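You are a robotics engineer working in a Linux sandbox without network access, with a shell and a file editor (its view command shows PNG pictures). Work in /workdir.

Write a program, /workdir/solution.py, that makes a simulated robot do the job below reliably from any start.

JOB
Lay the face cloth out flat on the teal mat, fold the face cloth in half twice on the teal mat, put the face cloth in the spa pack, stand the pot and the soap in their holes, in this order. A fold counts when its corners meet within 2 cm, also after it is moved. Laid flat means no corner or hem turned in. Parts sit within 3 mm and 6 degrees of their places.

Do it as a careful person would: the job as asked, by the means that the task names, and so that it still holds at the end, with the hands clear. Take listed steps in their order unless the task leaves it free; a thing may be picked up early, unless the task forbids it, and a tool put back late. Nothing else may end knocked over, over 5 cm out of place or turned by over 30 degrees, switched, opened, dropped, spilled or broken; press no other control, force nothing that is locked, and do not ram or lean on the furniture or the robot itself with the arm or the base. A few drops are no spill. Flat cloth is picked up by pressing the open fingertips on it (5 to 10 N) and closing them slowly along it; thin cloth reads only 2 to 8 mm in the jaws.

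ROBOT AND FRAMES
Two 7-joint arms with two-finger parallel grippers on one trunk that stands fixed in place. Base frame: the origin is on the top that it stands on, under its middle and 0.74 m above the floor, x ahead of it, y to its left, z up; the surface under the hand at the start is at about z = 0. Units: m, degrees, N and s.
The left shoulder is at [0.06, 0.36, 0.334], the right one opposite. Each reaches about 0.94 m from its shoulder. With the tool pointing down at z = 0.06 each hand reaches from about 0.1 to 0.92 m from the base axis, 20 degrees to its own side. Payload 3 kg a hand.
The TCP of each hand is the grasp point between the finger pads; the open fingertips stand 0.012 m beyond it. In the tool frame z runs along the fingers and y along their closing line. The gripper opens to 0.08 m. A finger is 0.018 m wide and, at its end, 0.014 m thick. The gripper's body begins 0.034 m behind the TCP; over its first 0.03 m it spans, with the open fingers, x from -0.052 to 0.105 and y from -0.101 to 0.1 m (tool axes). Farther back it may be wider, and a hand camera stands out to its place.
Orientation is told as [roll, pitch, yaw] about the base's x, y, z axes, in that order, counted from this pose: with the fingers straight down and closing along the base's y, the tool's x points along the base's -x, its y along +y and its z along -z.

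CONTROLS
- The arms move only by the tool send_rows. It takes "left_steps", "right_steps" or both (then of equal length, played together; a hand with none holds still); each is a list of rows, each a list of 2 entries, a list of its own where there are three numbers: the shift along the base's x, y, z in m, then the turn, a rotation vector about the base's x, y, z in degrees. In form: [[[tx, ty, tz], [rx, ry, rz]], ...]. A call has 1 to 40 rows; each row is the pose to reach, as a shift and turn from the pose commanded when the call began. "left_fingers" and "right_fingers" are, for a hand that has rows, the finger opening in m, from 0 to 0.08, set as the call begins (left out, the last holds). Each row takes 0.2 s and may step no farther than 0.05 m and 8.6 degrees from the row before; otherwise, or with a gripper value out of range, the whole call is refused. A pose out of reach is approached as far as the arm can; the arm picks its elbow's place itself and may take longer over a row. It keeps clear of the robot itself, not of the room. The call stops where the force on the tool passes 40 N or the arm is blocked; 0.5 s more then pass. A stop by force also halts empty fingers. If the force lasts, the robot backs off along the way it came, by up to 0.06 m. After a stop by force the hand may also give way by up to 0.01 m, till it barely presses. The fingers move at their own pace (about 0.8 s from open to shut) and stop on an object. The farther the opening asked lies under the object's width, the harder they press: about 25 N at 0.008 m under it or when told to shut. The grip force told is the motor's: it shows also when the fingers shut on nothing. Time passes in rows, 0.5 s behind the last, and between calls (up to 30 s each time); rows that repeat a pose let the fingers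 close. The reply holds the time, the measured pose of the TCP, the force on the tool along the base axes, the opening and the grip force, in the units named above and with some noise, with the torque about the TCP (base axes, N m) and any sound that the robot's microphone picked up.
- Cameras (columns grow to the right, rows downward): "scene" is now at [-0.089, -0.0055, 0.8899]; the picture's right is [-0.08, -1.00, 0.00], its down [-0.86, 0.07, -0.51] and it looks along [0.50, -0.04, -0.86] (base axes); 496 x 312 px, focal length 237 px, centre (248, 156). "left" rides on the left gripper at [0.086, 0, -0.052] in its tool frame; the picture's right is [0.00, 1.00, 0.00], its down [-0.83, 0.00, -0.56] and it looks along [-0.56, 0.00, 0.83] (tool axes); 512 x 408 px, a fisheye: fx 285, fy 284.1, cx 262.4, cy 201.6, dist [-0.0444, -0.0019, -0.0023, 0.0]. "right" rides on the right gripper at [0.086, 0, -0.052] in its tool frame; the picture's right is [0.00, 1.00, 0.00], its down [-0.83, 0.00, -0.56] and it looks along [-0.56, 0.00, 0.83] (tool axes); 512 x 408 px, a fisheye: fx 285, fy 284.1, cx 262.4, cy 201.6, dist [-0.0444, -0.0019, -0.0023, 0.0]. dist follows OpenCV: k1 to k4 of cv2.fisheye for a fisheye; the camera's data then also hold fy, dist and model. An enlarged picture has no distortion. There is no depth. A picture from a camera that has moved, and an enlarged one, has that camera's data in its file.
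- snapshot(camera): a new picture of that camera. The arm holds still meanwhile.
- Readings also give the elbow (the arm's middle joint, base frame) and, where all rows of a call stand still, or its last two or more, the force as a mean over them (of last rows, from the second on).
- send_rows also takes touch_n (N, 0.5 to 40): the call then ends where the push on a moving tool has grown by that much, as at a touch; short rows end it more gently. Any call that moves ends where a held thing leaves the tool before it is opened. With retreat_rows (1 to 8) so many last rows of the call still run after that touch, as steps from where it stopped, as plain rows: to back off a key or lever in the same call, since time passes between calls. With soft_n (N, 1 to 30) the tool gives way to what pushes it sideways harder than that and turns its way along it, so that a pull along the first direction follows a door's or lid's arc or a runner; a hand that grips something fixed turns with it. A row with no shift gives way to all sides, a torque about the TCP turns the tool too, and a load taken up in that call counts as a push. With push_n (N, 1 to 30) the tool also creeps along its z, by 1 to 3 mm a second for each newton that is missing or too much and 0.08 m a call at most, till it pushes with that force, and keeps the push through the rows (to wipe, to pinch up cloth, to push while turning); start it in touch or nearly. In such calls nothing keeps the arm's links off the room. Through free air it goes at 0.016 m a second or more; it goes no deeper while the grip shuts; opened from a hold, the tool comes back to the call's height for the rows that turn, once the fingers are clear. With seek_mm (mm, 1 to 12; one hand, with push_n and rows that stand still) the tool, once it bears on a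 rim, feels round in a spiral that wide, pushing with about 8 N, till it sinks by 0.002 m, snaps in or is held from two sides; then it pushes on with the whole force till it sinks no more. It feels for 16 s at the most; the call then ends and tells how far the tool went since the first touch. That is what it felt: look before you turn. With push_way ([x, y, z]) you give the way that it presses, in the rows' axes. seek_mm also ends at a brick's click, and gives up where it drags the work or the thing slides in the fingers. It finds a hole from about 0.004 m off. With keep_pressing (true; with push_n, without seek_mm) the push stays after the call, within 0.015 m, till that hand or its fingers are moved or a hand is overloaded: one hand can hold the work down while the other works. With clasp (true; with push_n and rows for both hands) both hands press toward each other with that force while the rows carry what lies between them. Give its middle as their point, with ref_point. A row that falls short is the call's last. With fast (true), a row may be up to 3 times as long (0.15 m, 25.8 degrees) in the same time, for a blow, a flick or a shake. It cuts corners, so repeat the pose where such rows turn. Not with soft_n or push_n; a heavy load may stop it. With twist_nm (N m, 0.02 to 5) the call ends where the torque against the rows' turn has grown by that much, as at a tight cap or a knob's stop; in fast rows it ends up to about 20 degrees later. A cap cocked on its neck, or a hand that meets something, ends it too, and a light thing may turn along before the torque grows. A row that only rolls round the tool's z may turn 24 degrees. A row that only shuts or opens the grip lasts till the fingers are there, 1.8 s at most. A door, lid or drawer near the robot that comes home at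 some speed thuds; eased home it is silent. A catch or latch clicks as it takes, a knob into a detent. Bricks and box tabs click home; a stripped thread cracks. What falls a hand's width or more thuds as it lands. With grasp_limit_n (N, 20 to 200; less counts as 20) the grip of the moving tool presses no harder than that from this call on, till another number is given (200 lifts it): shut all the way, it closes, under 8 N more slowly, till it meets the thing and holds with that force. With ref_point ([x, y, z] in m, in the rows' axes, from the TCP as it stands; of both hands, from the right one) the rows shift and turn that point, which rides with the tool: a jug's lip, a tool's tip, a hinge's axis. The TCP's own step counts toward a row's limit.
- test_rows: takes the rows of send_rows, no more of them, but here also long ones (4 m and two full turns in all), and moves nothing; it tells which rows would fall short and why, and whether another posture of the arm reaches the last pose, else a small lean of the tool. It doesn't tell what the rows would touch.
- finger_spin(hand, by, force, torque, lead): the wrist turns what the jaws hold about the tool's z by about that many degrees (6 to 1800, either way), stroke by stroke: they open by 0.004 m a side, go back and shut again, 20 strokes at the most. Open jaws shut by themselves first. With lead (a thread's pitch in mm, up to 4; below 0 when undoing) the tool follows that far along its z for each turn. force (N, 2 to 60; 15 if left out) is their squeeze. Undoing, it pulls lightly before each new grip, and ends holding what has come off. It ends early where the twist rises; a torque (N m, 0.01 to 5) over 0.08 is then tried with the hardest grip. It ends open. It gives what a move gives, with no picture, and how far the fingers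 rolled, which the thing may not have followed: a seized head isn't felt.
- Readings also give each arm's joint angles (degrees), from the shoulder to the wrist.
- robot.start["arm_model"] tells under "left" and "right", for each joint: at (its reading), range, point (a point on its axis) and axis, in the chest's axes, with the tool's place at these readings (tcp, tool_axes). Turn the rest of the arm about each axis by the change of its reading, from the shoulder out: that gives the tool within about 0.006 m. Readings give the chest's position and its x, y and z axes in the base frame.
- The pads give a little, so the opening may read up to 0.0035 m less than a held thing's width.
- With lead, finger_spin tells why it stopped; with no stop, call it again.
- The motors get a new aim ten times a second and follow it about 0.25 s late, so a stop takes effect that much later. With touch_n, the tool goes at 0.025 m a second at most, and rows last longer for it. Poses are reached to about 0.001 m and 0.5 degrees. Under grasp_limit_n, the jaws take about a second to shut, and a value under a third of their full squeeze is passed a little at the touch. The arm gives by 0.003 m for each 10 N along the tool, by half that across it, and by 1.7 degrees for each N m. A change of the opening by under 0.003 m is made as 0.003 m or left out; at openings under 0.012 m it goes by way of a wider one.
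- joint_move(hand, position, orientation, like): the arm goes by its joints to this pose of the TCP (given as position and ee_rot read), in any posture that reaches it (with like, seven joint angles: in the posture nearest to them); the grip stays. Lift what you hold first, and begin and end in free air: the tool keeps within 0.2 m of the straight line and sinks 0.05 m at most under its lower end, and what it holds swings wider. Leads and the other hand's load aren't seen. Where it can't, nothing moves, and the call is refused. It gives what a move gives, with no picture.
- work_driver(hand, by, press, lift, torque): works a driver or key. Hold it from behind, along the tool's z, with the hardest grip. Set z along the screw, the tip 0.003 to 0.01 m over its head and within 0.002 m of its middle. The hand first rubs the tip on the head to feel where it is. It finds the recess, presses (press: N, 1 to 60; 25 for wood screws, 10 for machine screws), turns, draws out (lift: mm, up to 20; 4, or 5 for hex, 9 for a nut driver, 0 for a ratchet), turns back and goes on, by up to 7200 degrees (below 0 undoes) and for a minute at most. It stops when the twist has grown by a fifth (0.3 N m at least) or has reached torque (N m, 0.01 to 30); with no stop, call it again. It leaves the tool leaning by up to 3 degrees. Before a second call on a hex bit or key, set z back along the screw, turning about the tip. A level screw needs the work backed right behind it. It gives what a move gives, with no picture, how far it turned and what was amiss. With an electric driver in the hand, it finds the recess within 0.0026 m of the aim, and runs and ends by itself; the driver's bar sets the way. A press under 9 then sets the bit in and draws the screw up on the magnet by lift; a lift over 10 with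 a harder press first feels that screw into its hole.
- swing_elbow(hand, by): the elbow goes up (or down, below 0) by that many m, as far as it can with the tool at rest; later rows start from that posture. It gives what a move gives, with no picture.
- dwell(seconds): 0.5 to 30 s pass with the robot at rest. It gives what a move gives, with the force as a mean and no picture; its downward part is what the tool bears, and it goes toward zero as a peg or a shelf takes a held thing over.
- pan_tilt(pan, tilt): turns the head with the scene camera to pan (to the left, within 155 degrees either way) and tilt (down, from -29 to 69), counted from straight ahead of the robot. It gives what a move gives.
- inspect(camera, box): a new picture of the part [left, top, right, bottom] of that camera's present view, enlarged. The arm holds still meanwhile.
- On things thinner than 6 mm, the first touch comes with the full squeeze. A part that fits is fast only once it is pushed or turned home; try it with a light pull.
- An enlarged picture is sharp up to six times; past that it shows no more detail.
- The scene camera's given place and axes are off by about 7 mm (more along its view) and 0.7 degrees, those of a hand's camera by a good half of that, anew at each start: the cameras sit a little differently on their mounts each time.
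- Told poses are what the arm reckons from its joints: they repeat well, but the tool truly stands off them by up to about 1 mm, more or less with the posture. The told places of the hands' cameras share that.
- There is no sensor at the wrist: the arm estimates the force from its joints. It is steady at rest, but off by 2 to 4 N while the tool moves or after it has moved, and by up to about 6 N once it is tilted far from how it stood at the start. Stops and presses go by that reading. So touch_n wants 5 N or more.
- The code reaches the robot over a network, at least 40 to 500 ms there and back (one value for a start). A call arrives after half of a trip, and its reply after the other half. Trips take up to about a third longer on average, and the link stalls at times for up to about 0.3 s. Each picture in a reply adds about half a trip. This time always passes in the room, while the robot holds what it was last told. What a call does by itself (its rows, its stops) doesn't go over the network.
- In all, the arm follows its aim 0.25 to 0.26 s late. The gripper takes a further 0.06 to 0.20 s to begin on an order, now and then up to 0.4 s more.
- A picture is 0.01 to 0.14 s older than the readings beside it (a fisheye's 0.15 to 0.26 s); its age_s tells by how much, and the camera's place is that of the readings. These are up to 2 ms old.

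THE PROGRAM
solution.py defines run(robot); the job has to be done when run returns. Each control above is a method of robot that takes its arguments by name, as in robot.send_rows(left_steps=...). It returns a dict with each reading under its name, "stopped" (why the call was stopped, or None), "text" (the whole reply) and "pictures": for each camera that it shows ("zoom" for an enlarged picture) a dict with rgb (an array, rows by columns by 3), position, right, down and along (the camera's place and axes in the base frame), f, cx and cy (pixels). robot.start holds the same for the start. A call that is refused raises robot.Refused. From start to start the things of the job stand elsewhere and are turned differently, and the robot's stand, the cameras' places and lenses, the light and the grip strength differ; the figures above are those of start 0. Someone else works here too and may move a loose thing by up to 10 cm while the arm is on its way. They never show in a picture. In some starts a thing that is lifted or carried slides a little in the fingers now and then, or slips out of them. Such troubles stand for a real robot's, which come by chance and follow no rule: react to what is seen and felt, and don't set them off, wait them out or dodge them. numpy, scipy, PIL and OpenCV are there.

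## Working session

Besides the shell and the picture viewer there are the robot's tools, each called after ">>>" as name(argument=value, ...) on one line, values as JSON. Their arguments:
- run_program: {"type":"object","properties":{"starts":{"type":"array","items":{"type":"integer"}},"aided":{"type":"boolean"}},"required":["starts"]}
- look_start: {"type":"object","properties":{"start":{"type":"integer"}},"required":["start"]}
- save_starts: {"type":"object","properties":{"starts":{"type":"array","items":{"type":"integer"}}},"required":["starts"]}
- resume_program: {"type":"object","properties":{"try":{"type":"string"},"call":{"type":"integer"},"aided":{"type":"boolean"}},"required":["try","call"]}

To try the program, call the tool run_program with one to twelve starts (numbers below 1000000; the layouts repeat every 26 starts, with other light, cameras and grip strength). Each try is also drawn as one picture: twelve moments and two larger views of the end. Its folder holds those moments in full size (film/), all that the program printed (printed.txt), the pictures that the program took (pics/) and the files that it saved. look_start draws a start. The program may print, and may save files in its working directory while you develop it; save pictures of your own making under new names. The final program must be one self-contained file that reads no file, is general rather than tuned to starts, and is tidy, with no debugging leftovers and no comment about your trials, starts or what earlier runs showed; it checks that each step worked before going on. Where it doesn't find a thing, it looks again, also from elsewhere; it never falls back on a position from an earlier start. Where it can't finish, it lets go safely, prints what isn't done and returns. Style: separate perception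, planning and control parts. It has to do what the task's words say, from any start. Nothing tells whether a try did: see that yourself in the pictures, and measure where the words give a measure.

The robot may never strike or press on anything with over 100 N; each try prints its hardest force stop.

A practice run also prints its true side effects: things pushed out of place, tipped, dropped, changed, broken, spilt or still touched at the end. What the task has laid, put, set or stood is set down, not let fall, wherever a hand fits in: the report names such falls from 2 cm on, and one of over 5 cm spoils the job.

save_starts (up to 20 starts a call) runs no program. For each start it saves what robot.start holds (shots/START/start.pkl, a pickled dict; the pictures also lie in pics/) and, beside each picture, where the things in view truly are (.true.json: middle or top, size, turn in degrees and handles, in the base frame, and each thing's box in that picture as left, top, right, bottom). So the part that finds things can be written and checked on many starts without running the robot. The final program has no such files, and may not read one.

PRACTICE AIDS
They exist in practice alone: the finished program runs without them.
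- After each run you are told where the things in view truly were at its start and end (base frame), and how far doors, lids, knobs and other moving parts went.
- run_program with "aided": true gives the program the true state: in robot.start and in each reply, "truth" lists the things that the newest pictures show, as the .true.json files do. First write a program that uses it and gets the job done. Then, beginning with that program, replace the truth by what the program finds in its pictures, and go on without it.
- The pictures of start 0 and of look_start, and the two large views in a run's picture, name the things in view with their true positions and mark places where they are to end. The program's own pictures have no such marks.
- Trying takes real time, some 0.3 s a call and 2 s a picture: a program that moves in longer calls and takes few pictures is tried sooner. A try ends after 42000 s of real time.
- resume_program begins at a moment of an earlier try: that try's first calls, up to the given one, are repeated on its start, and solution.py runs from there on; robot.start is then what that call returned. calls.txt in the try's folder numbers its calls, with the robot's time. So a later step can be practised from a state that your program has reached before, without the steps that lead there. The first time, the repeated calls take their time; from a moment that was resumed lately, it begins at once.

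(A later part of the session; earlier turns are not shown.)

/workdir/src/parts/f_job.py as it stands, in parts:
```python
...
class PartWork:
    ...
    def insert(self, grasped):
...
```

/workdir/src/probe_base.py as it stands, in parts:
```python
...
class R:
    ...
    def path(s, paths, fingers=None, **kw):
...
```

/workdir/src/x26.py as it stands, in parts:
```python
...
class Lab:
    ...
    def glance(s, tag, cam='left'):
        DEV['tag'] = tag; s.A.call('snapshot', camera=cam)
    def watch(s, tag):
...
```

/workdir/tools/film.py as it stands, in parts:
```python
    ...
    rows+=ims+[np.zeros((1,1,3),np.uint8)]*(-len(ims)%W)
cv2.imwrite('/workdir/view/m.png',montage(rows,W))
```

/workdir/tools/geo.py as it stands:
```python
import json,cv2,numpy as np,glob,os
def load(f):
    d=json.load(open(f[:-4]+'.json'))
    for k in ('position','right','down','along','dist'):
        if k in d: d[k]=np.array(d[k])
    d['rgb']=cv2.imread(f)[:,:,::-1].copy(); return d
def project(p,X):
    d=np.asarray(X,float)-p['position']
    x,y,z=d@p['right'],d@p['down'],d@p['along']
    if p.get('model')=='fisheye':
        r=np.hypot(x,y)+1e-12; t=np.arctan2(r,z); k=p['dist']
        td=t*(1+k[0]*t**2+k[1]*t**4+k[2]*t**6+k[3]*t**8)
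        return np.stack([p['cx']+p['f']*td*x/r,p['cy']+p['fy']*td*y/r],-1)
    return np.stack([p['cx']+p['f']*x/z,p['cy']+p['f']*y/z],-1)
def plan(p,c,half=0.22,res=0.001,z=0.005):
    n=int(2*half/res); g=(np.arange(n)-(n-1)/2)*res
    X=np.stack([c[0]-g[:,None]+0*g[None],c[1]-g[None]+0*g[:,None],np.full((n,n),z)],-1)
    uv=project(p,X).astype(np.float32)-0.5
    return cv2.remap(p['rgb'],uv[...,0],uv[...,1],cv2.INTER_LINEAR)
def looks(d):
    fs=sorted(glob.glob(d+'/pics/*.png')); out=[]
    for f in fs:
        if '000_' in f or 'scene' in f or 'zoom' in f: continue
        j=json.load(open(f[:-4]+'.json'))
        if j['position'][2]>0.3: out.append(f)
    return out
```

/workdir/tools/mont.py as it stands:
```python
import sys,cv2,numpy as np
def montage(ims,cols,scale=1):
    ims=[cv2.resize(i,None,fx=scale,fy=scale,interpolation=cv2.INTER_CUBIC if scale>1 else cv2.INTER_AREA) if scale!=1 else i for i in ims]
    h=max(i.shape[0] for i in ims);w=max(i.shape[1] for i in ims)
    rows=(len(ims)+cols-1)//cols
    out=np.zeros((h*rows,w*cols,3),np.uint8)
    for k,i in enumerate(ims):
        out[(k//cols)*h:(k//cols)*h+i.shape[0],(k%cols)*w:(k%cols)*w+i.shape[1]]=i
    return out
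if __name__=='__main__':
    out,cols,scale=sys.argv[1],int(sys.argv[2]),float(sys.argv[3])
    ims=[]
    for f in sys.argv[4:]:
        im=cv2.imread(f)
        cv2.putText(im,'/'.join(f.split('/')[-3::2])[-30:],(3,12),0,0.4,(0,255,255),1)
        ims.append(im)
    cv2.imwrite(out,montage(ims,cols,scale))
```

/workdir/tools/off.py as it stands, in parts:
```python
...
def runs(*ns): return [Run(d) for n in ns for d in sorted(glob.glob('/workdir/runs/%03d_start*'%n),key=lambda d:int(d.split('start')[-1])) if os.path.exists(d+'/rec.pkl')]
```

>>> run_program(starts=[26,27,28,29,30,31,32,33,34,35,36,38], aided=true)

```text
start 26: the program ran to its end; ended at 704 s after 378 calls; force stops 0; side effects: none; picture: runs/026_start26/film.png
truly, at the start (base frame, m): face cloth middle [0.298, -0.378, 0.018], its own corners [[0.174, -0.421, 0.016], [0.349, -0.494, 0.007], [0.415, -0.358, 0.007], [0.242, -0.256, 0.011]], 40% lying open; teal mat top [0.5, -0.11, 0.0], turned 90.0 degrees; spa pack top [0.576, 0.206, 0.004], turned 85.0 degrees; spa pack middle [0.579, 0.244, 0.018], turned 85.0 degrees; night cream pot middle [0.403, 0.186, 0.016], turned 102.0 degrees; boxed soap middle [0.375, 0.302, 0.014], turned 14.0 degrees; face cloth tray middle [0.299, -0.377, 0.02], turned 67.0 degrees
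truly, at the end (base frame, m): face cloth middle [0.513, -0.103, 0.014], its own corners [[0.585, -0.195, 0.005], [0.596, -0.161, 0.003], [0.589, -0.168, 0.012], [0.568, -0.165, 0.014]], 29% lying open; teal mat top [0.5, -0.11, 0.0], turned 90.0 degrees; spa pack top [0.576, 0.206, 0.004], turned 85.0 degrees; spa pack middle [0.579, 0.244, 0.018], turned 85.0 degrees; night cream pot middle [0.403, 0.186, 0.016], turned 102.0 degrees; boxed soap middle [0.375, 0.302, 0.014], turned 14.0 degrees; face cloth tray middle [0.291, -0.405, 0.02], turned 67.0 degrees

start 27: the program ran to its end; ended at 726 s after 358 calls; force stops 0; side effects: none; picture: runs/026_start27/film.png
truly, at the start (base frame, m): face cloth middle [0.292, -0.282, 0.018], its own corners [[0.208, -0.384, 0.016], [0.396, -0.355, 0.007], [0.381, -0.204, 0.007], [0.181, -0.207, 0.011]], 40% lying open; teal mat top [0.5, -0.01, 0.0], turned 90.0 degrees; spa pack top [0.567, 0.307, 0.004], turned 90.0 degrees; spa pack middle [0.567, 0.345, 0.018], turned 90.0 degrees; night cream pot middle [0.375, 0.287, 0.016], turned 88.0 degrees; boxed soap middle [0.387, 0.362, 0.014], turned 117.0 degrees; face cloth tray middle [0.292, -0.28, 0.02], turned 99.0 degrees
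truly, at the end (base frame, m): face cloth middle [0.552, 0.008, 0.007], its own corners [[0.405, -0.117, 0.003], [0.662, -0.132, 0.003], [0.631, 0.079, 0.003], [0.444, 0.183, 0.005]], 77% lying open; teal mat top [0.5, -0.01, 0.0], turned 90.0 degrees; spa pack top [0.567, 0.307, 0.004], turned 90.0 degrees; spa pack middle [0.567, 0.345, 0.018], turned 90.0 degrees; night cream pot middle [0.375, 0.287, 0.016], turned 88.0 degrees; boxed soap middle [0.387, 0.362, 0.014], turned 117.0 degrees; face cloth tray middle [0.298, -0.303, 0.02], turned 99.0 degrees

start 28: the program ran to its end; ended at 588 s after 342 calls; force stops 0; side effects: spa tray was pushed out of place; picture: runs/026_start28/film.png
truly, at the start (base frame, m): face cloth middle [0.415, -0.277, 0.018], its own corners [[0.288, -0.312, 0.016], [0.457, -0.396, 0.007], [0.533, -0.265, 0.007], [0.367, -0.152, 0.011]], 40% lying open; teal mat top [0.5, -0.06, 0.0], turned 90.0 degrees; spa pack top [0.544, 0.489, 0.004], turned -81.0 degrees; spa pack middle [0.551, 0.452, 0.018], turned -81.0 degrees; night cream pot middle [0.418, 0.243, 0.016], turned 101.0 degrees; boxed soap middle [0.347, 0.32, 0.014], turned -52.0 degrees; face cloth tray middle [0.416, -0.276, 0.02], turned 64.0 degrees
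truly, at the end (base frame, m): face cloth middle [0.505, -0.048, 0.023], its own corners [[0.572, -0.089, 0.012], [0.586, -0.094, 0.012], [0.579, -0.047, 0.003], [0.559, -0.059, 0.002]], 19% lying open; teal mat top [0.5, -0.06, 0.0], turned 90.0 degrees; spa pack top [0.544, 0.489, 0.004], turned -81.0 degrees; spa pack middle [0.551, 0.452, 0.018], turned -81.0 degrees; night cream pot middle [0.418, 0.243, 0.016], turned 101.0 degrees; boxed soap middle [0.347, 0.32, 0.014], turned -52.0 degrees; face cloth tray middle [0.382, -0.374, 0.02], turned 63.0 degrees

start 29: the program ran to its end; ended at 506 s after 270 calls; force stops 0; side effects: spa tray was pushed out of place; picture: runs/026_start29/film.png
truly, at the start (base frame, m): face cloth middle [0.413, -0.247, 0.018], its own corners [[0.392, -0.378, 0.016], [0.54, -0.259, 0.007], [0.452, -0.136, 0.007], [0.28, -0.239, 0.011]], 40% lying open; teal mat top [0.5, -0.01, 0.0], turned 90.0 degrees; spa pack top [0.577, 0.306, 0.004], turned 87.0 degrees; spa pack middle [0.579, 0.344, 0.018], turned 87.0 degrees; night cream pot middle [0.401, 0.279, 0.016], turned 80.0 degrees; boxed soap middle [0.369, 0.351, 0.014], turned 114.0 degrees; face cloth tray middle [0.413, -0.246, 0.02], turned 129.0 degrees
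truly, at the end (base frame, m): face cloth middle [0.509, 0.012, 0.016], its own corners [[0.571, -0.068, 0.012], [0.578, -0.067, 0.003], [0.587, -0.047, 0.004], [0.572, -0.043, 0.003]], 25% lying open; teal mat top [0.5, -0.01, 0.0], turned 90.0 degrees; spa pack top [0.577, 0.306, 0.004], turned 87.0 degrees; spa pack middle [0.579, 0.344, 0.018], turned 87.0 degrees; night cream pot middle [0.401, 0.279, 0.016], turned 80.0 degrees; boxed soap middle [0.369, 0.351, 0.014], turned 114.0 degrees; face cloth tray middle [0.468, -0.33, 0.02], turned 130.0 degrees

start 30: the program ran to its end; ended at 588 s after 358 calls; force stops 0; side effects: spa tray was pushed out of place; picture: runs/026_start30/film.png
truly, at the start (base frame, m): face cloth middle [0.322, -0.268, 0.018], its own corners [[0.191, -0.284, 0.016], [0.346, -0.393, 0.007], [0.441, -0.274, 0.007], [0.294, -0.137, 0.011]], 40% lying open; teal mat top [0.5, -0.01, 0.0], turned 90.0 degrees; spa pack top [0.575, 0.305, 0.004], turned 89.0 degrees; spa pack middle [0.576, 0.343, 0.018], turned 89.0 degrees; night cream pot middle [0.41, 0.259, 0.016], turned 104.0 degrees; boxed soap middle [0.379, 0.374, 0.014], turned -87.0 degrees; face cloth tray middle [0.324, -0.268, 0.02], turned 55.0 degrees
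truly, at the end (base frame, m): face cloth middle [0.509, 0.007, 0.022], its own corners [[0.579, 0.017, 0.03], [0.558, 0.042, 0.003], [0.588, 0.024, 0.005], [0.583, 0.052, 0.003]], 20% lying open; teal mat top [0.5, -0.01, 0.0], turned 90.0 degrees; spa pack top [0.575, 0.305, 0.004], turned 89.0 degrees; spa pack middle [0.576, 0.343, 0.018], turned 89.0 degrees; night cream pot middle [0.41, 0.259, 0.016], turned 104.0 degrees; boxed soap middle [0.379, 0.374, 0.014], turned -87.0 degrees; face cloth tray middle [0.298, -0.322, 0.02], turned 55.0 degrees

start 31: the program ran to its end; ended at 491 s after 309 calls; force stops 0; side effects: none; picture: runs/026_start31/film.png
truly, at the start (base frame, m): face cloth middle [0.379, -0.3, 0.018], its own corners [[0.293, -0.4, 0.016], [0.481, -0.376, 0.007], [0.471, -0.225, 0.007], [0.27, -0.223, 0.011]], 39% lying open; teal mat top [0.5, -0.01, 0.0], turned 90.0 degrees; spa pack top [0.577, 0.412, 0.004], turned -99.0 degrees; spa pack middle [0.571, 0.375, 0.018], turned -99.0 degrees; night cream pot middle [0.387, 0.277, 0.016], turned 86.0 degrees; boxed soap middle [0.338, 0.359, 0.014], turned -166.0 degrees; face cloth tray middle [0.38, -0.299, 0.02], turned 97.0 degrees
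truly, at the end (base frame, m): face cloth middle [0.498, 0.005, 0.017], its own corners [[0.568, 0.022, 0.01], [0.546, -0.078, 0.006], [0.588, -0.053, 0.004], [0.564, -0.022, 0.008]], 28% lying open; teal mat top [0.5, -0.01, 0.0], turned 90.0 degrees; spa pack top [0.577, 0.412, 0.004], turned -99.0 degrees; spa pack middle [0.571, 0.375, 0.018], turned -99.0 degrees; night cream pot middle [0.387, 0.277, 0.016], turned 86.0 degrees; boxed soap middle [0.338, 0.359, 0.014], turned -166.0 degrees; face cloth tray middle [0.38, -0.299, 0.02], turned 97.0 degrees

start 32: the program ran to its end; ended at 519 s after 283 calls; force stops 0; side effects: none; picture: runs/026_start32/film.png
truly, at the start (base frame, m): face cloth middle [0.281, -0.318, 0.018], its own corners [[0.19, -0.414, 0.016], [0.379, -0.398, 0.007], [0.375, -0.247, 0.007], [0.175, -0.237, 0.011]], 40% lying open; teal mat top [0.5, -0.01, 0.0], turned 90.0 degrees; spa pack top [0.559, 0.308, 0.004], turned 80.0 degrees; spa pack middle [0.565, 0.345, 0.018], turned 80.0 degrees; night cream pot middle [0.371, 0.248, 0.016], turned 94.0 degrees; boxed soap middle [0.33, 0.356, 0.014], turned 54.0 degrees
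truly, at the end (base frame, m): face cloth middle [0.527, 0.063, 0.013], its own corners [[0.621, 0.023, 0.004], [0.59, 0.141, 0.014], [0.598, 0.156, 0.004], [0.571, 0.143, 0.003]], 32% lying open; teal mat top [0.5, -0.01, 0.0], turned 90.0 degrees; spa pack top [0.559, 0.308, 0.004], turned 80.0 degrees; spa pack middle [0.565, 0.345, 0.018], turned 80.0 degrees; night cream pot middle [0.371, 0.248, 0.016], turned 94.0 degrees; boxed soap middle [0.33, 0.356, 0.014], turned 54.0 degrees; face cloth tray middle [0.283, -0.313, 0.02], turned 97.0 degrees

start 33: the program ran to its end; ended at 644 s after 364 calls; force stops 1, the hardest at 40 N; side effects: spa tray was pushed out of place; picture: runs/026_start33/film.png
truly, at the start (base frame, m): face cloth middle [0.47, -0.232, 0.018], its own corners [[0.422, -0.355, 0.016], [0.591, -0.27, 0.007], [0.53, -0.131, 0.007], [0.341, -0.196, 0.011]], 40% lying open; teal mat top [0.5, -0.01, 0.0], turned 90.0 degrees; spa pack top [0.579, 0.299, 0.004], turned 91.0 degrees; spa pack middle [0.578, 0.337, 0.018], turned 91.0 degrees; night cream pot middle [0.414, 0.274, 0.016], turned 92.0 degrees; boxed soap middle [0.361, 0.355, 0.014], turned 111.0 degrees; face cloth tray middle [0.47, -0.231, 0.02], turned 117.0 degrees
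truly, at the end (base frame, m): face cloth middle [0.507, -0.016, 0.021], its own corners [[0.57, -0.08, 0.014], [0.589, -0.056, 0.032], [0.573, -0.029, 0.003], [0.561, -0.09, 0.003]], 22% lying open; teal mat top [0.5, -0.01, 0.0], turned 90.0 degrees; spa pack top [0.579, 0.299, 0.004], turned 91.0 degrees; spa pack middle [0.578, 0.337, 0.018], turned 91.0 degrees; night cream pot middle [0.414, 0.274, 0.016], turned 92.0 degrees; boxed soap middle [0.361, 0.355, 0.014], turned 111.0 degrees; face cloth tray middle [0.51, -0.325, 0.02], turned 116.0 degrees

start 34: the program ran to its end; ended at 566 s after 366 calls; force stops 0; side effects: none; picture: runs/026_start34/film.png
truly, at the start (base frame, m): face cloth middle [0.41, -0.317, 0.018], its own corners [[0.302, -0.393, 0.016], [0.49, -0.415, 0.007], [0.516, -0.266, 0.007], [0.322, -0.216, 0.011]], 40% lying open; teal mat top [0.5, -0.01, 0.0], turned 90.0 degrees; spa pack top [0.563, 0.307, 0.004], turned 88.0 degrees; spa pack middle [0.565, 0.345, 0.018], turned 88.0 degrees; night cream pot middle [0.408, 0.264, 0.016], turned 96.0 degrees; boxed soap middle [0.386, 0.364, 0.014], turned -144.0 degrees; face cloth tray middle [0.41, -0.316, 0.02], turned 83.0 degrees
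truly, at the end (base frame, m): face cloth middle [0.484, -0.008, 0.018], its own corners [[0.529, 0.097, 0.003], [0.576, 0.041, 0.007], [0.544, -0.017, 0.018], [0.535, -0.015, 0.021]], 27% lying open; teal mat top [0.5, -0.01, 0.0], turned 90.0 degrees; spa pack top [0.563, 0.307, 0.004], turned 88.0 degrees; spa pack middle [0.565, 0.345, 0.018], turned 88.0 degrees; night cream pot middle [0.408, 0.264, 0.016], turned 96.0 degrees; boxed soap middle [0.386, 0.364, 0.014], turned -144.0 degrees; face cloth tray middle [0.41, -0.316, 0.02], turned 83.0 degrees

start 35: the program ran to its end; ended at 452 s after 248 calls; force stops 0; side effects: spa tray was pushed out of place; picture: runs/026_start35/film.png
truly, at the start (base frame, m): face cloth middle [0.339, -0.247, 0.018], its own corners [[0.259, -0.352, 0.016], [0.445, -0.317, 0.007], [0.426, -0.167, 0.007], [0.226, -0.177, 0.011]], 40% lying open; teal mat top [0.5, -0.01, 0.0], turned 90.0 degrees; spa pack top [0.577, 0.302, 0.004], turned 93.0 degrees; spa pack middle [0.575, 0.34, 0.018], turned 93.0 degrees; night cream pot middle [0.405, 0.259, 0.016], turned 93.0 degrees; boxed soap middle [0.331, 0.392, 0.014], turned -48.0 degrees; face cloth tray middle [0.34, -0.246, 0.02], turned 101.0 degrees
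truly, at the end (base frame, m): face cloth middle [0.457, 0.013, 0.005], its own corners [[0.539, 0.19, 0.029], [0.454, 0.111, 0.01], [0.349, -0.162, 0.02], [0.626, -0.082, 0.003]], 79% lying open; teal mat top [0.5, -0.01, 0.0], turned 90.0 degrees; spa pack top [0.577, 0.302, 0.004], turned 93.0 degrees; spa pack middle [0.575, 0.34, 0.018], turned 93.0 degrees; night cream pot middle [0.405, 0.259, 0.016], turned 93.0 degrees; boxed soap middle [0.331, 0.392, 0.014], turned -48.0 degrees; face cloth tray middle [0.354, -0.314, 0.02], turned 100.0 degrees

start 36: the program ran to its end; ended at 552 s after 272 calls; force stops 0; side effects: none; picture: runs/026_start36/film.png
truly, at the start (base frame, m): face cloth middle [0.335, -0.284, 0.018], its own corners [[0.204, -0.298, 0.016], [0.357, -0.409, 0.007], [0.454, -0.292, 0.007], [0.309, -0.153, 0.011]], 40% lying open; teal mat top [0.5, -0.01, 0.0], turned 90.0 degrees; spa pack top [0.56, 0.305, 0.004], turned 86.0 degrees; spa pack middle [0.562, 0.343, 0.018], turned 86.0 degrees; night cream pot middle [0.395, 0.258, 0.016], turned 79.0 degrees; boxed soap middle [0.355, 0.358, 0.014], turned -21.0 degrees; face cloth tray middle [0.337, -0.284, 0.02], turned 54.0 degrees
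truly, at the end (base frame, m): face cloth middle [0.498, 0.012, 0.007], its own corners [[0.531, -0.145, 0.003], [0.573, 0.149, 0.01], [0.568, 0.16, 0.004], [0.566, -0.13, 0.005]], 51% lying open; teal mat top [0.5, -0.01, 0.0], turned 90.0 degrees; spa pack top [0.56, 0.305, 0.004], turned 86.0 degrees; spa pack middle [0.562, 0.343, 0.018], turned 86.0 degrees; night cream pot middle [0.395, 0.258, 0.016], turned 79.0 degrees; boxed soap middle [0.355, 0.358, 0.014], turned -21.0 degrees; face cloth tray middle [0.315, -0.326, 0.02], turned 55.0 degrees

start 38: the program ran to its end; ended at 642 s after 396 calls; force stops 0; side effects: spa tray was pushed out of place; picture: runs/026_start38/film.png
truly, at the start (base frame, m): face cloth middle [0.36, -0.246, 0.018], its own corners [[0.232, -0.279, 0.016], [0.4, -0.366, 0.007], [0.478, -0.236, 0.007], [0.314, -0.12, 0.011]], 40% lying open; teal mat top [0.5, -0.01, 0.0], turned 90.0 degrees; spa pack top [0.584, 0.301, 0.004], turned 94.0 degrees; spa pack middle [0.581, 0.339, 0.018], turned 94.0 degrees; night cream pot middle [0.381, 0.289, 0.016], turned 117.0 degrees; boxed soap middle [0.33, 0.363, 0.014], turned 68.0 degrees; face cloth tray middle [0.361, -0.245, 0.02], turned 63.0 degrees
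truly, at the end (base frame, m): face cloth middle [0.531, 0.018, 0.016], its own corners [[0.6, 0.002, 0.003], [0.581, -0.08, 0.003], [0.591, 0.036, 0.014], [0.585, -0.006, 0.02]], 28% lying open; teal mat top [0.5, -0.01, 0.0], turned 90.0 degrees; spa pack top [0.584, 0.301, 0.004], turned 94.0 degrees; spa pack middle [0.581, 0.339, 0.018], turned 94.0 degrees; night cream pot middle [0.381, 0.289, 0.016], turned 117.0 degrees; boxed soap middle [0.33, 0.363, 0.014], turned 68.0 degrees; face cloth tray middle [0.333, -0.325, 0.02], turned 63.0 degrees
```

```bash
cd /workdir; for s in 26 27 28 29 30 31; do echo "== $s"; grep -E 'VAR|STR|LAY|SETBACK|ERR' runs/026_start$s/log.txt | grep -v 'LAY \(over\|put back\)' | sed -E 's/^ *([0-9]+) +[0-9.]+ /\1 /; s/ at \[[^]]*\]//; s/, /,/g; s/ +/ /g; s/ len .*//' | cut -c1-120; done
```

```text
== 26
87 STR hang order 1230 top 18 left [-8,7] right [-13,4] yaw 0
93 VAR trim L 10 open 26 push 6 lift 30 gain 1.0 w [0.3 1. ] shift [[-8,-4],[-13,-5]]
102 STR trim order 1230 top 17 left [-8,6] right [-12,4] yaw -1
102 VAR fold_under sign 1 open 60 tail 14 lane 55 back 0
111 LAY laid top 113 x [46,0,11,11] u [-37,0,-167,-163] z [6,3,66,73] S 167
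116 LAY pressed top 45 x [47,0,24,21] u [-37,0,-71,-32] z [6,3,12,11] S 75
123 LAY under top 44 x [46,0,23,21] u [-36,0,-71,-33] z [6,3,9,8] S 75
134 SETBACK a pose is out of reach
146 SETBACK a pose is out of reach
195 STR hang order 1032 top 23 left [-12,6] right [-17,8] yaw -0
199 VAR trim L 10 open 38 push 8 lift 30 gain 1.0 w [4.1 8.2] shift [[-12,-3],[-17,-3]]
208 STR trim order 1032 top 25 left [-14,7] right [-17,9] yaw -1
214 VAR trim L 10 open 26 push 8 lift 30 gain 1.3 w [0. 5.4] shift [[-18,-3],[-22,-3]]
223 STR trim order 1032 top 25 left [-15,7] right [-13,10] yaw -1
223 VAR turn_over sign 1 open 52 over 4 short 26
234 LAY turned top 53 x [-14,0,-5,-19] u [-8,0,-44,-82] z [3,10,43,29] S 84
255 SETBACK a pose is out of reach
268 SETBACK a pose is out of reach
313 STR hang order 3210 top 33 left [-9,6] right [-9,9] yaw -0
317 VAR trim L 10 open 32 push 8 lift 50 gain 1.0 w [5.4 8.8] shift [[-9,-2],[-9,-2]]
326 STR trim order 3210 top 24 left [-9,7] right [-5,7] yaw -0
326 VAR hang_fold lane 40 bias -8
338 LAY hung top 38 x [10,0,-18,4] u [-34,0,-24,-22] z [3,6,13,13] S 35
344 VAR top_pair open 50 push 10 w 14.3 then 13.9 z [8,7,24,35]
355 VAR top_pair open 42 push 10 w 12.9 then 12.6 z [6,7,20,37]
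364 LAY nudged top 39 x [4,0,-19,4] u [-30,0,-27,-24] z [3,6,14,12] S 33
368 VAR tent open 80 push 12 turn 0 w 18.4
377 LAY tent top 36 x [11,0,-17,4] u [-34,0,-30,-27] z [3,5,14,12] S 36
== 27
73 SETBACK the fingers lost their hold
167 STR hang order 3012 top 18 left [-8,0] right [-12,2] yaw -1
171 VAR trim L 10 open 32 push 6 lift 30 gain 1.0 w [2.9 0. ] shift [[-8,-9],[-12,-9]]
180 STR trim order 3012 top 18 left [-9,0] right [-12,1] yaw -1
184 VAR trim L 10 open 38 push 6 lift 30 gain 1.3 w [4.1 4.3] shift [[-12,-12],[-16,-12]]
194 STR trim order 3012 top 40 left [1,24] right [32,11] yaw -8
194 VAR fold_under sign 1 open 70 tail 14 lane 55 back 0
207 LAY laid top 109 x [-48,0,1,1] u [-65,0,-123,-110] z [3,3,49,95] S 123
214 LAY pressed top 53 x [-49,0,-12,-23] u [-59,0,-99,-52] z [2,3,17,41] S 100
224 LAY under top 57 x [-48,0,-14,-16] u [-70,0,-115,-62] z [3,4,11,26] S 116
269 SETBACK a pose is out of reach
271 SETBACK a pose is out of reach
272 SETBACK a pose is out of reach
289 SETBACK stopped in row 3 (left hand): the held thing left the tool; the commanded pose is now the measured one
327 SETBACK the fingers lost their hold
357 SETBACK the cloth does not lie flat
== 28
95 STR hang order 1230 top 19 left [-9,4] right [-17,4] yaw 1
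99 VAR trim L 10 open 38 push 6 lift 50 gain 1.0 w [6.8 8.6] shift [[-9,-6],[-17,-6]]
108 STR trim order 1230 top 18 left [-10,5] right [-16,2] yaw -0
108 VAR turn_over sign 1 open 52 over 4 short 20
119 LAY turned top 42 x [-16,0,-11,-17] u [-2,0,13,-4] z [3,3,15,21] S 18
125 VAR top_pair open 50 push 10 w 12.2 then 11.5 z [3,6,16,31]
136 VAR top_pair open 42 push 10 w 10.8 then 10.4 z [3,3,17,33]
136 VAR nudge shift [6,-6]
144 LAY nudged top 39 x [-14,0,-8,-17] u [-3,0,10,-5] z [3,3,16,21] S 18
148 VAR tent open 80 push 12 turn 0 w 19.8
157 LAY tent top 39 x [-30,0,-9,-16] u [-8,0,11,-7] z [3,3,9,19] S 31
163 VAR top_pair open 50 push 7 w 11.2 then 10.8 z [3,3,16,37]
174 STR unfolded order 3012 top 50 left [27,-95] right [-13,-15] yaw 19
174 SETBACK strip spoilt
226 SETBACK the fingers caught too little of the cloth
302 STR hang order 0123 top 30 left [-9,-6] right [-18,-8] yaw -1
302 VAR hang_fold lane 70 bias -8
314 LAY hung top 38 x [17,0,5,25] u [-17,0,10,-8] z [7,5,12,4] S 30
320 VAR top_pair open 44 push 10 w 8.3 then 7.2 z [7,6,17,29]
320 VAR nudge shift [-6,-10]
328 LAY nudged top 41 x [18,0,13,21] u [-15,0,-34,-28] z [6,8,14,12] S 36
332 VAR tent open 72 push 12 turn 0 w 18.4
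341 LAY tent top 55 x [20,0,12,26] u [-12,0,30,36] z [3,2,12,12] S 48
== 29
77 SETBACK the fingers lost their hold
89 SETBACK a pose is out of reach
94 SETBACK a pose is out of reach
95 SETBACK a pose is out of reach
145 SETBACK the fingers lost their hold
171 SETBACK the cloth does not lie flat
207 STR hang order 3210 top 29 left [-14,6] right [-12,5] yaw 1
211 VAR trim L 10 open 38 push 6 lift 30 gain 1.0 w [8.9 8.4] shift [[-14,-5],[-12,-4]]
220 STR trim order 3210 top 29 left [-12,6] right [-14,6] yaw 0
220 VAR turn_over sign 1 open 52 over 4 short 20
231 LAY turned top 52 x [-14,0,-9,-25] u [-4,0,19,11] z [3,7,12,21] S 27
237 VAR top_pair open 50 push 7 w 12.4 then 12.4 z [12,23,18,39]
248 VAR top_pair open 42 push 7 w 11.1 then 10.3 z [13,30,25,37]
248 VAR nudge shift [10,-17]
256 LAY nudged top 38 x [-15,0,-5,-18] u [-5,0,17,15] z [3,3,6,16] S 24
260 VAR tent open 80 push 12 turn 0 w 21.3
269 LAY tent top 41 x [-15,0,-8,-15] u [-3,0,20,22] z [3,4,3,12] S 26
== 30
87 STR hang order 1230 top 19 left [-12,6] right [-12,3] yaw 1
91 VAR trim L 10 open 32 push 8 lift 30 gain 1.0 w [6.4 8. ] shift [[-12,-5],[-12,-5]]
100 STR trim order 1230 top 18 left [-13,6] right [-13,3] yaw 1
100 VAR hang_fold lane 40 bias -8
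112 LAY hung top 36 x [0,0,-30,-10] u [-25,0,-8,-4] z [3,3,10,11] S 34
118 VAR top_pair open 50 push 7 w 14.6 then 14.3 z [30,24,25,34]
129 VAR top_pair open 42 push 7 w 12.7 then 12.5 z [17,19,22,32]
138 LAY nudged top 33 x [-3,0,-32,-12] u [-22,0,-3,1] z [3,3,9,10] S 35
142 VAR tent open 72 push 12 turn 0 w 15.5
151 LAY tent top 42 x [-2,0,-29,-11] u [-18,0,33,32] z [3,3,16,15] S 58
157 VAR top_pair open 50 push 7 w 14.7 then 14.4 z [3,19,30,35]
168 VAR top_pair open 42 push 7 w 12.7 then 12.5 z [3,24,33,44]
179 VAR top_pair open 58 push 7 w 14.8 then 14.7 z [15,16,28,34]
184 SETBACK top pair not caught
281 STR hang order 1230 top 18 left [-6,4] right [-14,5] yaw 1
287 VAR trim L 10 open 26 push 8 lift 30 gain 1.0 w [0. 0.] shift [[-6,-5],[-14,-6]]
296 STR trim order 1230 top 17 left [-5,4] right [-13,4] yaw 1
300 VAR trim L 10 open 32 push 8 lift 30 gain 1.3 w [0. 7.6] shift [[-6,-8],[-17,-8]]
309 STR trim order 1230 top 18 left [-7,4] right [-12,6] yaw 0
309 VAR fold_under sign 1 open 70 tail 14 lane 55 back 6
318 LAY laid top 107 x [33,0,-3,1] u [-17,0,-131,-129] z [3,3,70,77] S 131
323 LAY pressed top 47 x [34,0,5,1] u [-17,0,-36,-13] z [3,3,12,23] S 38
330 LAY under top 51 x [33,0,9,5] u [-18,0,-42,-8] z [3,3,11,19] S 43
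336 VAR top_pair open 44 push 7 w 9.2 then 9.0 z [3,3,33,37]
336 VAR nudge shift [10,16]
344 LAY nudged top 44 x [33,0,13,20] u [-22,0,-24,13] z [3,3,8,3] S 40
348 VAR tent open 80 push 12 turn 0 w 18.1
357 LAY tent top 53 x [28,0,18,26] u [-21,0,-27,7] z [5,3,30,3] S 35
== 31
93 STR hang order 1230 top 28 left [-11,4] right [-12,1] yaw 0
97 VAR trim L 10 open 38 push 8 lift 30 gain 1.0 w [8.1 9.4] shift [[-11,-7],[-12,-8]]
106 STR trim order 1230 top 29 left [-12,4] right [-15,2] yaw 0
112 VAR trim L 10 open 26 push 8 lift 30 gain 1.3 w [2.9 0.3] shift [[-16,-9],[-19,-9]]
121 STR trim order 1230 top 29 left [-12,4] right [-14,2] yaw -1
121 VAR turn_over sign 1 open 52 over 4 short 26
132 LAY turned top 53 x [-14,0,-7,-13] u [-2,0,3,-13] z [3,3,14,21] S 18
138 VAR top_pair open 44 push 7 w 10.7 then 9.9 z [3,3,17,32]
138 VAR nudge shift [3,4]
146 LAY nudged top 45 x [-14,0,-8,-10] u [-4,0,-2,-16] z [3,3,14,21] S 19
150 VAR tent open 72 push 12 turn 0 w 22.1
159 LAY tent top 52 x [-13,0,-5,-4] u [-6,0,-5,-21] z [3,4,12,21] S 21
165 VAR top_pair open 50 push 10 w 20.0 then 19.0 z [3,4,13,40]
176 VAR top_pair open 42 push 10 w 14.3 then 13.5 z [3,4,14,37]
187 VAR top_pair open 58 push 10 w 19.0 then 17.9 z [3,3,11,27]
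192 SETBACK top pair not caught
272 STR hang order 0321 top 19 left [-18,-6] right [-8,-9] yaw 1
278 VAR trim L -10 open 32 push 8 lift 50 gain 1.0 w [8.1 0.8] shift [[-18,2],[-8,3]]
287 STR trim order 0321 top 19 left [-15,-6] right [-9,-9] yaw 2
287 VAR fold_under sign -1 open 60 tail 28 lane 55 back 6
296 LAY laid top 98 x [43,0,16,16] u [-25,0,-156,-149] z [3,6,37,51] S 157
301 LAY pressed top 51 x [42,0,22,18] u [-25,0,-98,-56] z [3,7,13,8] S 100
308 LAY under top 50 x [42,0,22,18] u [-25,0,-100,-56] z [4,6,10,8] S 102
```

```bash
cd /workdir; for s in 32 33 34 35 36 38; do echo "== $s"; grep -E 'VAR|STR|LAY|SETBACK|ERR' runs/026_start$s/log.txt | grep -v 'LAY \(over\|put back\|laid\|pressed\)' | sed -E 's/^ *([0-9]+) +[0-9.]+ /\1 /; s/ at \[[^]]*\]//; s/, /,/g; s/ +/ /g; s/ len .*//' | cut -c1-120; done; W=8 python3 - <<'E'
import sys; sys.path.insert(0,'tools')
from off import *
rows=[]
for R in runs(26):
    ims=[]
    for r in R.rec:
        if r['camera']=='right' and r['control']=='snapshot' and r['tag'] in('shut','hung','touch','laid','over','down','pressed','open') and r['pose'][4]<-30:
            im=cv2.imread(r['file'])[::-1,::-1][20:300,126:386].copy(); cv2.putText(im,'%d %s'%(R.start,r['tag']),(3,14),0,0.5,(0,255,255),1); ims.append(im)
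    rows+=ims+[np.zeros((1,1,3),np.uint8)]*(-len(ims)%8)
cv2.imwrite('view/m.png',montage(rows,8))
E
```

```text
== 32
86 STR hang order 1230 top 21 left [-20,4] right [-13,4] yaw 1
92 VAR trim L 10 open 26 push 6 lift 50 gain 1.0 w [0. 0.3] shift [[-20,-6],[-13,-6]]
101 STR trim order 1230 top 18 left [-19,5] right [-13,4] yaw 1
101 VAR fold_under sign 1 open 60 tail 28 lane 70 back 0
131 LAY under top 54 x [25,0,15,11] u [-17,0,-108,-58] z [6,7,11,9] S 109
204 STR hang order 1230 top 18 left [-7,1] right [-14,-1] yaw -0
204 VAR turn_over sign -1 open 52 over 4 short 26
215 LAY turned top 51 x [-7,0,-6,-19] u [2,0,7,-16] z [4,11,20,28] S 26
221 VAR top_pair open 44 push 10 w 12.3 then 11.7 z [5,9,14,33]
232 VAR top_pair open 54 push 10 w 13.2 then 12.0 z [6,10,15,32]
241 LAY nudged top 39 x [-1,0,5,-12] u [19,0,2,-6] z [5,8,14,24] S 27
245 VAR tent open 80 push 12 turn 0 w 18.6
254 LAY tent top 41 x [10,0,13,3] u [-14,0,12,-4] z [3,5,10,19] S 26
260 VAR top_pair open 50 push 10 w 16.5 then 15.6 z [5,9,16,40]
271 VAR top_pair open 42 push 10 w 11.4 then 11.1 z [5,9,16,39]
282 STR unfolded order 3012 top 35 left [8,15] right [-46,121] yaw 2
282 SETBACK strip spoilt
== 33
32 SETBACK stopped in row 7 (left hand): the force on the tool passed its limit at 40 N (the readings are from after the
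125 STR hang order 0123 top 39 left [-13,-4] right [-14,-8] yaw -0
125 VAR fold_under sign -1 open 70 tail 28 lane 70 back 0
146 LAY under top 64 x [32,0,17,21] u [-36,0,-115,-78] z [6,3,10,10] S 116
205 STR hang order 2103 top 17 left [-15,-3] right [-10,0] yaw 0
211 VAR trim L -10 open 26 push 6 lift 30 gain 1.0 w [0. 7.1] shift [[-15,8],[-10,9]]
220 STR trim order 2103 top 18 left [-16,-3] right [-10,-2] yaw 1
220 VAR fold_under sign -1 open 60 tail 14 lane 70 back 0
241 LAY under top 53 x [44,0,4,8] u [-61,0,-70,-18] z [3,3,15,7] S 75
298 STR hang order 0123 top 30 left [1,-10] right [-14,-12] yaw 0
302 VAR trim L -10 open 38 push 8 lift 30 gain 1.0 w [7.4 8. ] shift [[1,-1],[-14,-1]]
311 STR trim order 0123 top 19 left [1,-9] right [-16,-12] yaw 1
315 VAR trim L -10 open 26 push 8 lift 30 gain 1.3 w [4.6 0. ] shift [[1,0],[-21,-1]]
324 STR trim order 0123 top 20 left [2,-8] right [-15,-12] yaw 2
324 VAR hang_fold lane 70 bias -8
336 LAY hung top 41 x [3,0,-2,14] u [-9,0,21,-14] z [4,8,11,17] S 38
342 VAR top_pair open 44 push 7 w 8.8 then 8.2 z [3,9,18,26]
342 VAR nudge shift [-4,-8]
350 LAY nudged top 40 x [3,0,5,13] u [-8,0,-12,-30] z [4,9,18,22] S 33
354 VAR tent open 80 push 12 turn 0 w 15.6
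363 LAY tent top 51 x [10,0,9,27] u [-61,0,-10,-35] z [3,3,14,32] S 62
== 34
79 STR hang order 1230 top 18 left [-9,2] right [-15,2] yaw 0
83 VAR trim L 10 open 38 push 6 lift 30 gain 1.0 w [7. 8.3] shift [[-9,-8],[-15,-8]]
92 STR trim order 1230 top 18 left [-9,2] right [-15,0] yaw -0
92 VAR turn_over sign 1 open 52 over 4 short 20
103 LAY turned top 44 x [-15,0,-11,-15] u [0,0,13,-5] z [3,5,14,21] S 18
109 VAR top_pair open 50 push 7 w 14.7 then 14.1 z [3,13,12,34]
120 VAR top_pair open 42 push 7 w 11.2 then 10.6 z [3,5,17,34]
120 VAR nudge shift [5,-4]
128 LAY nudged top 40 x [-14,0,-10,-17] u [-1,0,11,-5] z [3,4,15,21] S 18
132 VAR tent open 80 push 12 turn 0 w 19.5
141 LAY tent top 36 x [-12,0,-9,-16] u [-1,0,12,-4] z [3,6,15,21] S 17
147 VAR top_pair open 50 push 7 w 12.4 then 12.1 z [3,8,11,32]
158 VAR top_pair open 42 push 7 w 12.6 then 12.3 z [3,10,12,41]
169 VAR top_pair open 58 push 7 w 15.6 then 14.9 z [3,26,18,43]
174 SETBACK top pair not caught
214 SETBACK the fingers lost their hold
267 STR hang order 0123 top 31 left [-9,-6] right [-13,-8] yaw -0
271 VAR trim L -10 open 32 push 6 lift 30 gain 1.0 w [3.7 7.8] shift [[-9,3],[-13,3]]
280 STR trim order 0123 top 22 left [-9,-6] right [-13,-9] yaw 1
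284 VAR trim L -10 open 38 push 6 lift 30 gain 1.3 w [7. 8.6] shift [[-12,3],[-17,3]]
293 STR trim order 0123 top 20 left [-11,-6] right [-13,-9] yaw 1
293 VAR fold_under sign -1 open 70 tail 14 lane 70 back 0
314 LAY under top 48 x [29,0,11,6] u [-16,0,-54,-7] z [4,5,13,9] S 55
320 VAR top_pair open 50 push 10 w 9.6 then 9.3 z [4,7,20,40]
331 STR unfolded order 0123 top 35 left [-13,-21] right [18,33] yaw -1
335 VAR trim L 10 open 26 push 6 lift 50 gain 1.0 w [3. 0.] shift [[-13,-4],[18,-4]]
344 STR trim order 0123 top 28 left [-11,-21] right [2,40] yaw 1
344 VAR fold_under sign 1 open 60 tail 28 lane 55 back 0
365 LAY under top 54 x [47,0,6,15] u [-56,0,-112,-114] z [7,3,21,18] S 115
== 35
103 STR hang order 1230 top 17 left [-2,2] right [-7,2] yaw 0
109 VAR trim L 10 open 26 push 8 lift 30 gain 1.0 w [3.3 3.7] shift [[-2,-8],[-7,-8]]
110 SETBACK stopped in row 3 (left hand): the held thing left the tool; the commanded pose is now the measured one
247 SETBACK the cloth does not lie flat
== 36
91 STR hang order 1230 top 21 left [-10,5] right [-14,4] yaw 1
95 VAR trim L 10 open 32 push 8 lift 50 gain 1.0 w [6.6 7.4] shift [[-10,-5],[-14,-6]]
105 STR trim order 1230 top 33 left [56,-4] right [-17,1] yaw 2
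105 SETBACK strip spoilt
143 STR hang order 1230 top 18 left [-8,2] right [-14,-1] yaw 0
143 VAR fold_under sign 1 open 70 tail 28 lane 70 back 6
164 LAY under top 60 x [21,0,-1,-6] u [-23,0,-132,-90] z [3,3,13,13] S 132
249 STR hang order 3012 top 18 left [-11,5] right [-12,7] yaw 0
253 VAR trim L 10 open 38 push 6 lift 30 gain 1.0 w [5.1 3.9] shift [[-11,-4],[-12,-4]]
263 STR trim order 3012 top 36 left [-14,18] right [34,22] yaw -3
263 VAR turn_over sign 1 open 52 over 4 short 20
271 SETBACK one layer
== 38
96 STR hang order 1230 top 20 left [-7,5] right [-14,3] yaw 0
96 VAR hang_fold lane 70 bias -8
108 LAY hung top 38 x [12,0,-9,5] u [-42,0,-12,-11] z [4,3,12,8] S 44
114 VAR top_pair open 44 push 10 w 8.6 then 8.4 z [5,3,21,38]
114 VAR nudge shift [8,-10]
122 LAY nudged top 37 x [13,0,2,17] u [-39,0,-27,-28] z [5,3,14,6] S 41
126 VAR tent open 80 push 12 turn 0 w 17.8
135 LAY tent top 46 x [-1,0,2,13] u [-36,0,8,2] z [3,3,11,6] S 44
141 VAR top_pair open 50 push 10 w 17.8 then 16.5 z [11,3,23,33]
152 VAR top_pair open 42 push 10 w 13.8 then 13.2 z [19,3,27,26]
163 VAR top_pair open 58 push 10 w 15.1 then 14.9 z [21,3,18,19]
168 SETBACK top pair not caught
225 STR hang order 2103 top 17 left [-15,-5] right [-8,-9] yaw -0
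231 VAR trim L -10 open 32 push 8 lift 30 gain 1.0 w [6.7 4.9] shift [[-15,3],[-8,3]]
241 STR trim order 2103 top 35 left [32,-14] right [13,-25] yaw 7
241 VAR fold_under sign -1 open 60 tail 14 lane 55 back 6
262 LAY under top 52 x [40,0,25,20] u [-89,0,-104,-69] z [3,3,17,31] S 107
343 STR hang order 2301 top 33 left [-11,-8] right [-12,-7] yaw -0
349 VAR trim L -10 open 26 push 8 lift 30 gain 1.0 w [3.5 1.4] shift [[-11,2],[-12,3]]
358 STR trim order 2301 top 34 left [-7,-8] right [-11,-9] yaw -0
364 VAR trim L -10 open 32 push 8 lift 30 gain 1.3 w [5.4 5.1] shift [[-9,2],[-14,2]]
374 STR trim order 2301 top 35 left [14,-11] right [9,-26] yaw 2
374 VAR fold_under sign -1 open 70 tail 14 lane 70 back 6
395 LAY under top 45 x [19,0,10,4] u [-82,0,-116,-74] z [3,3,14,20] S 116
```

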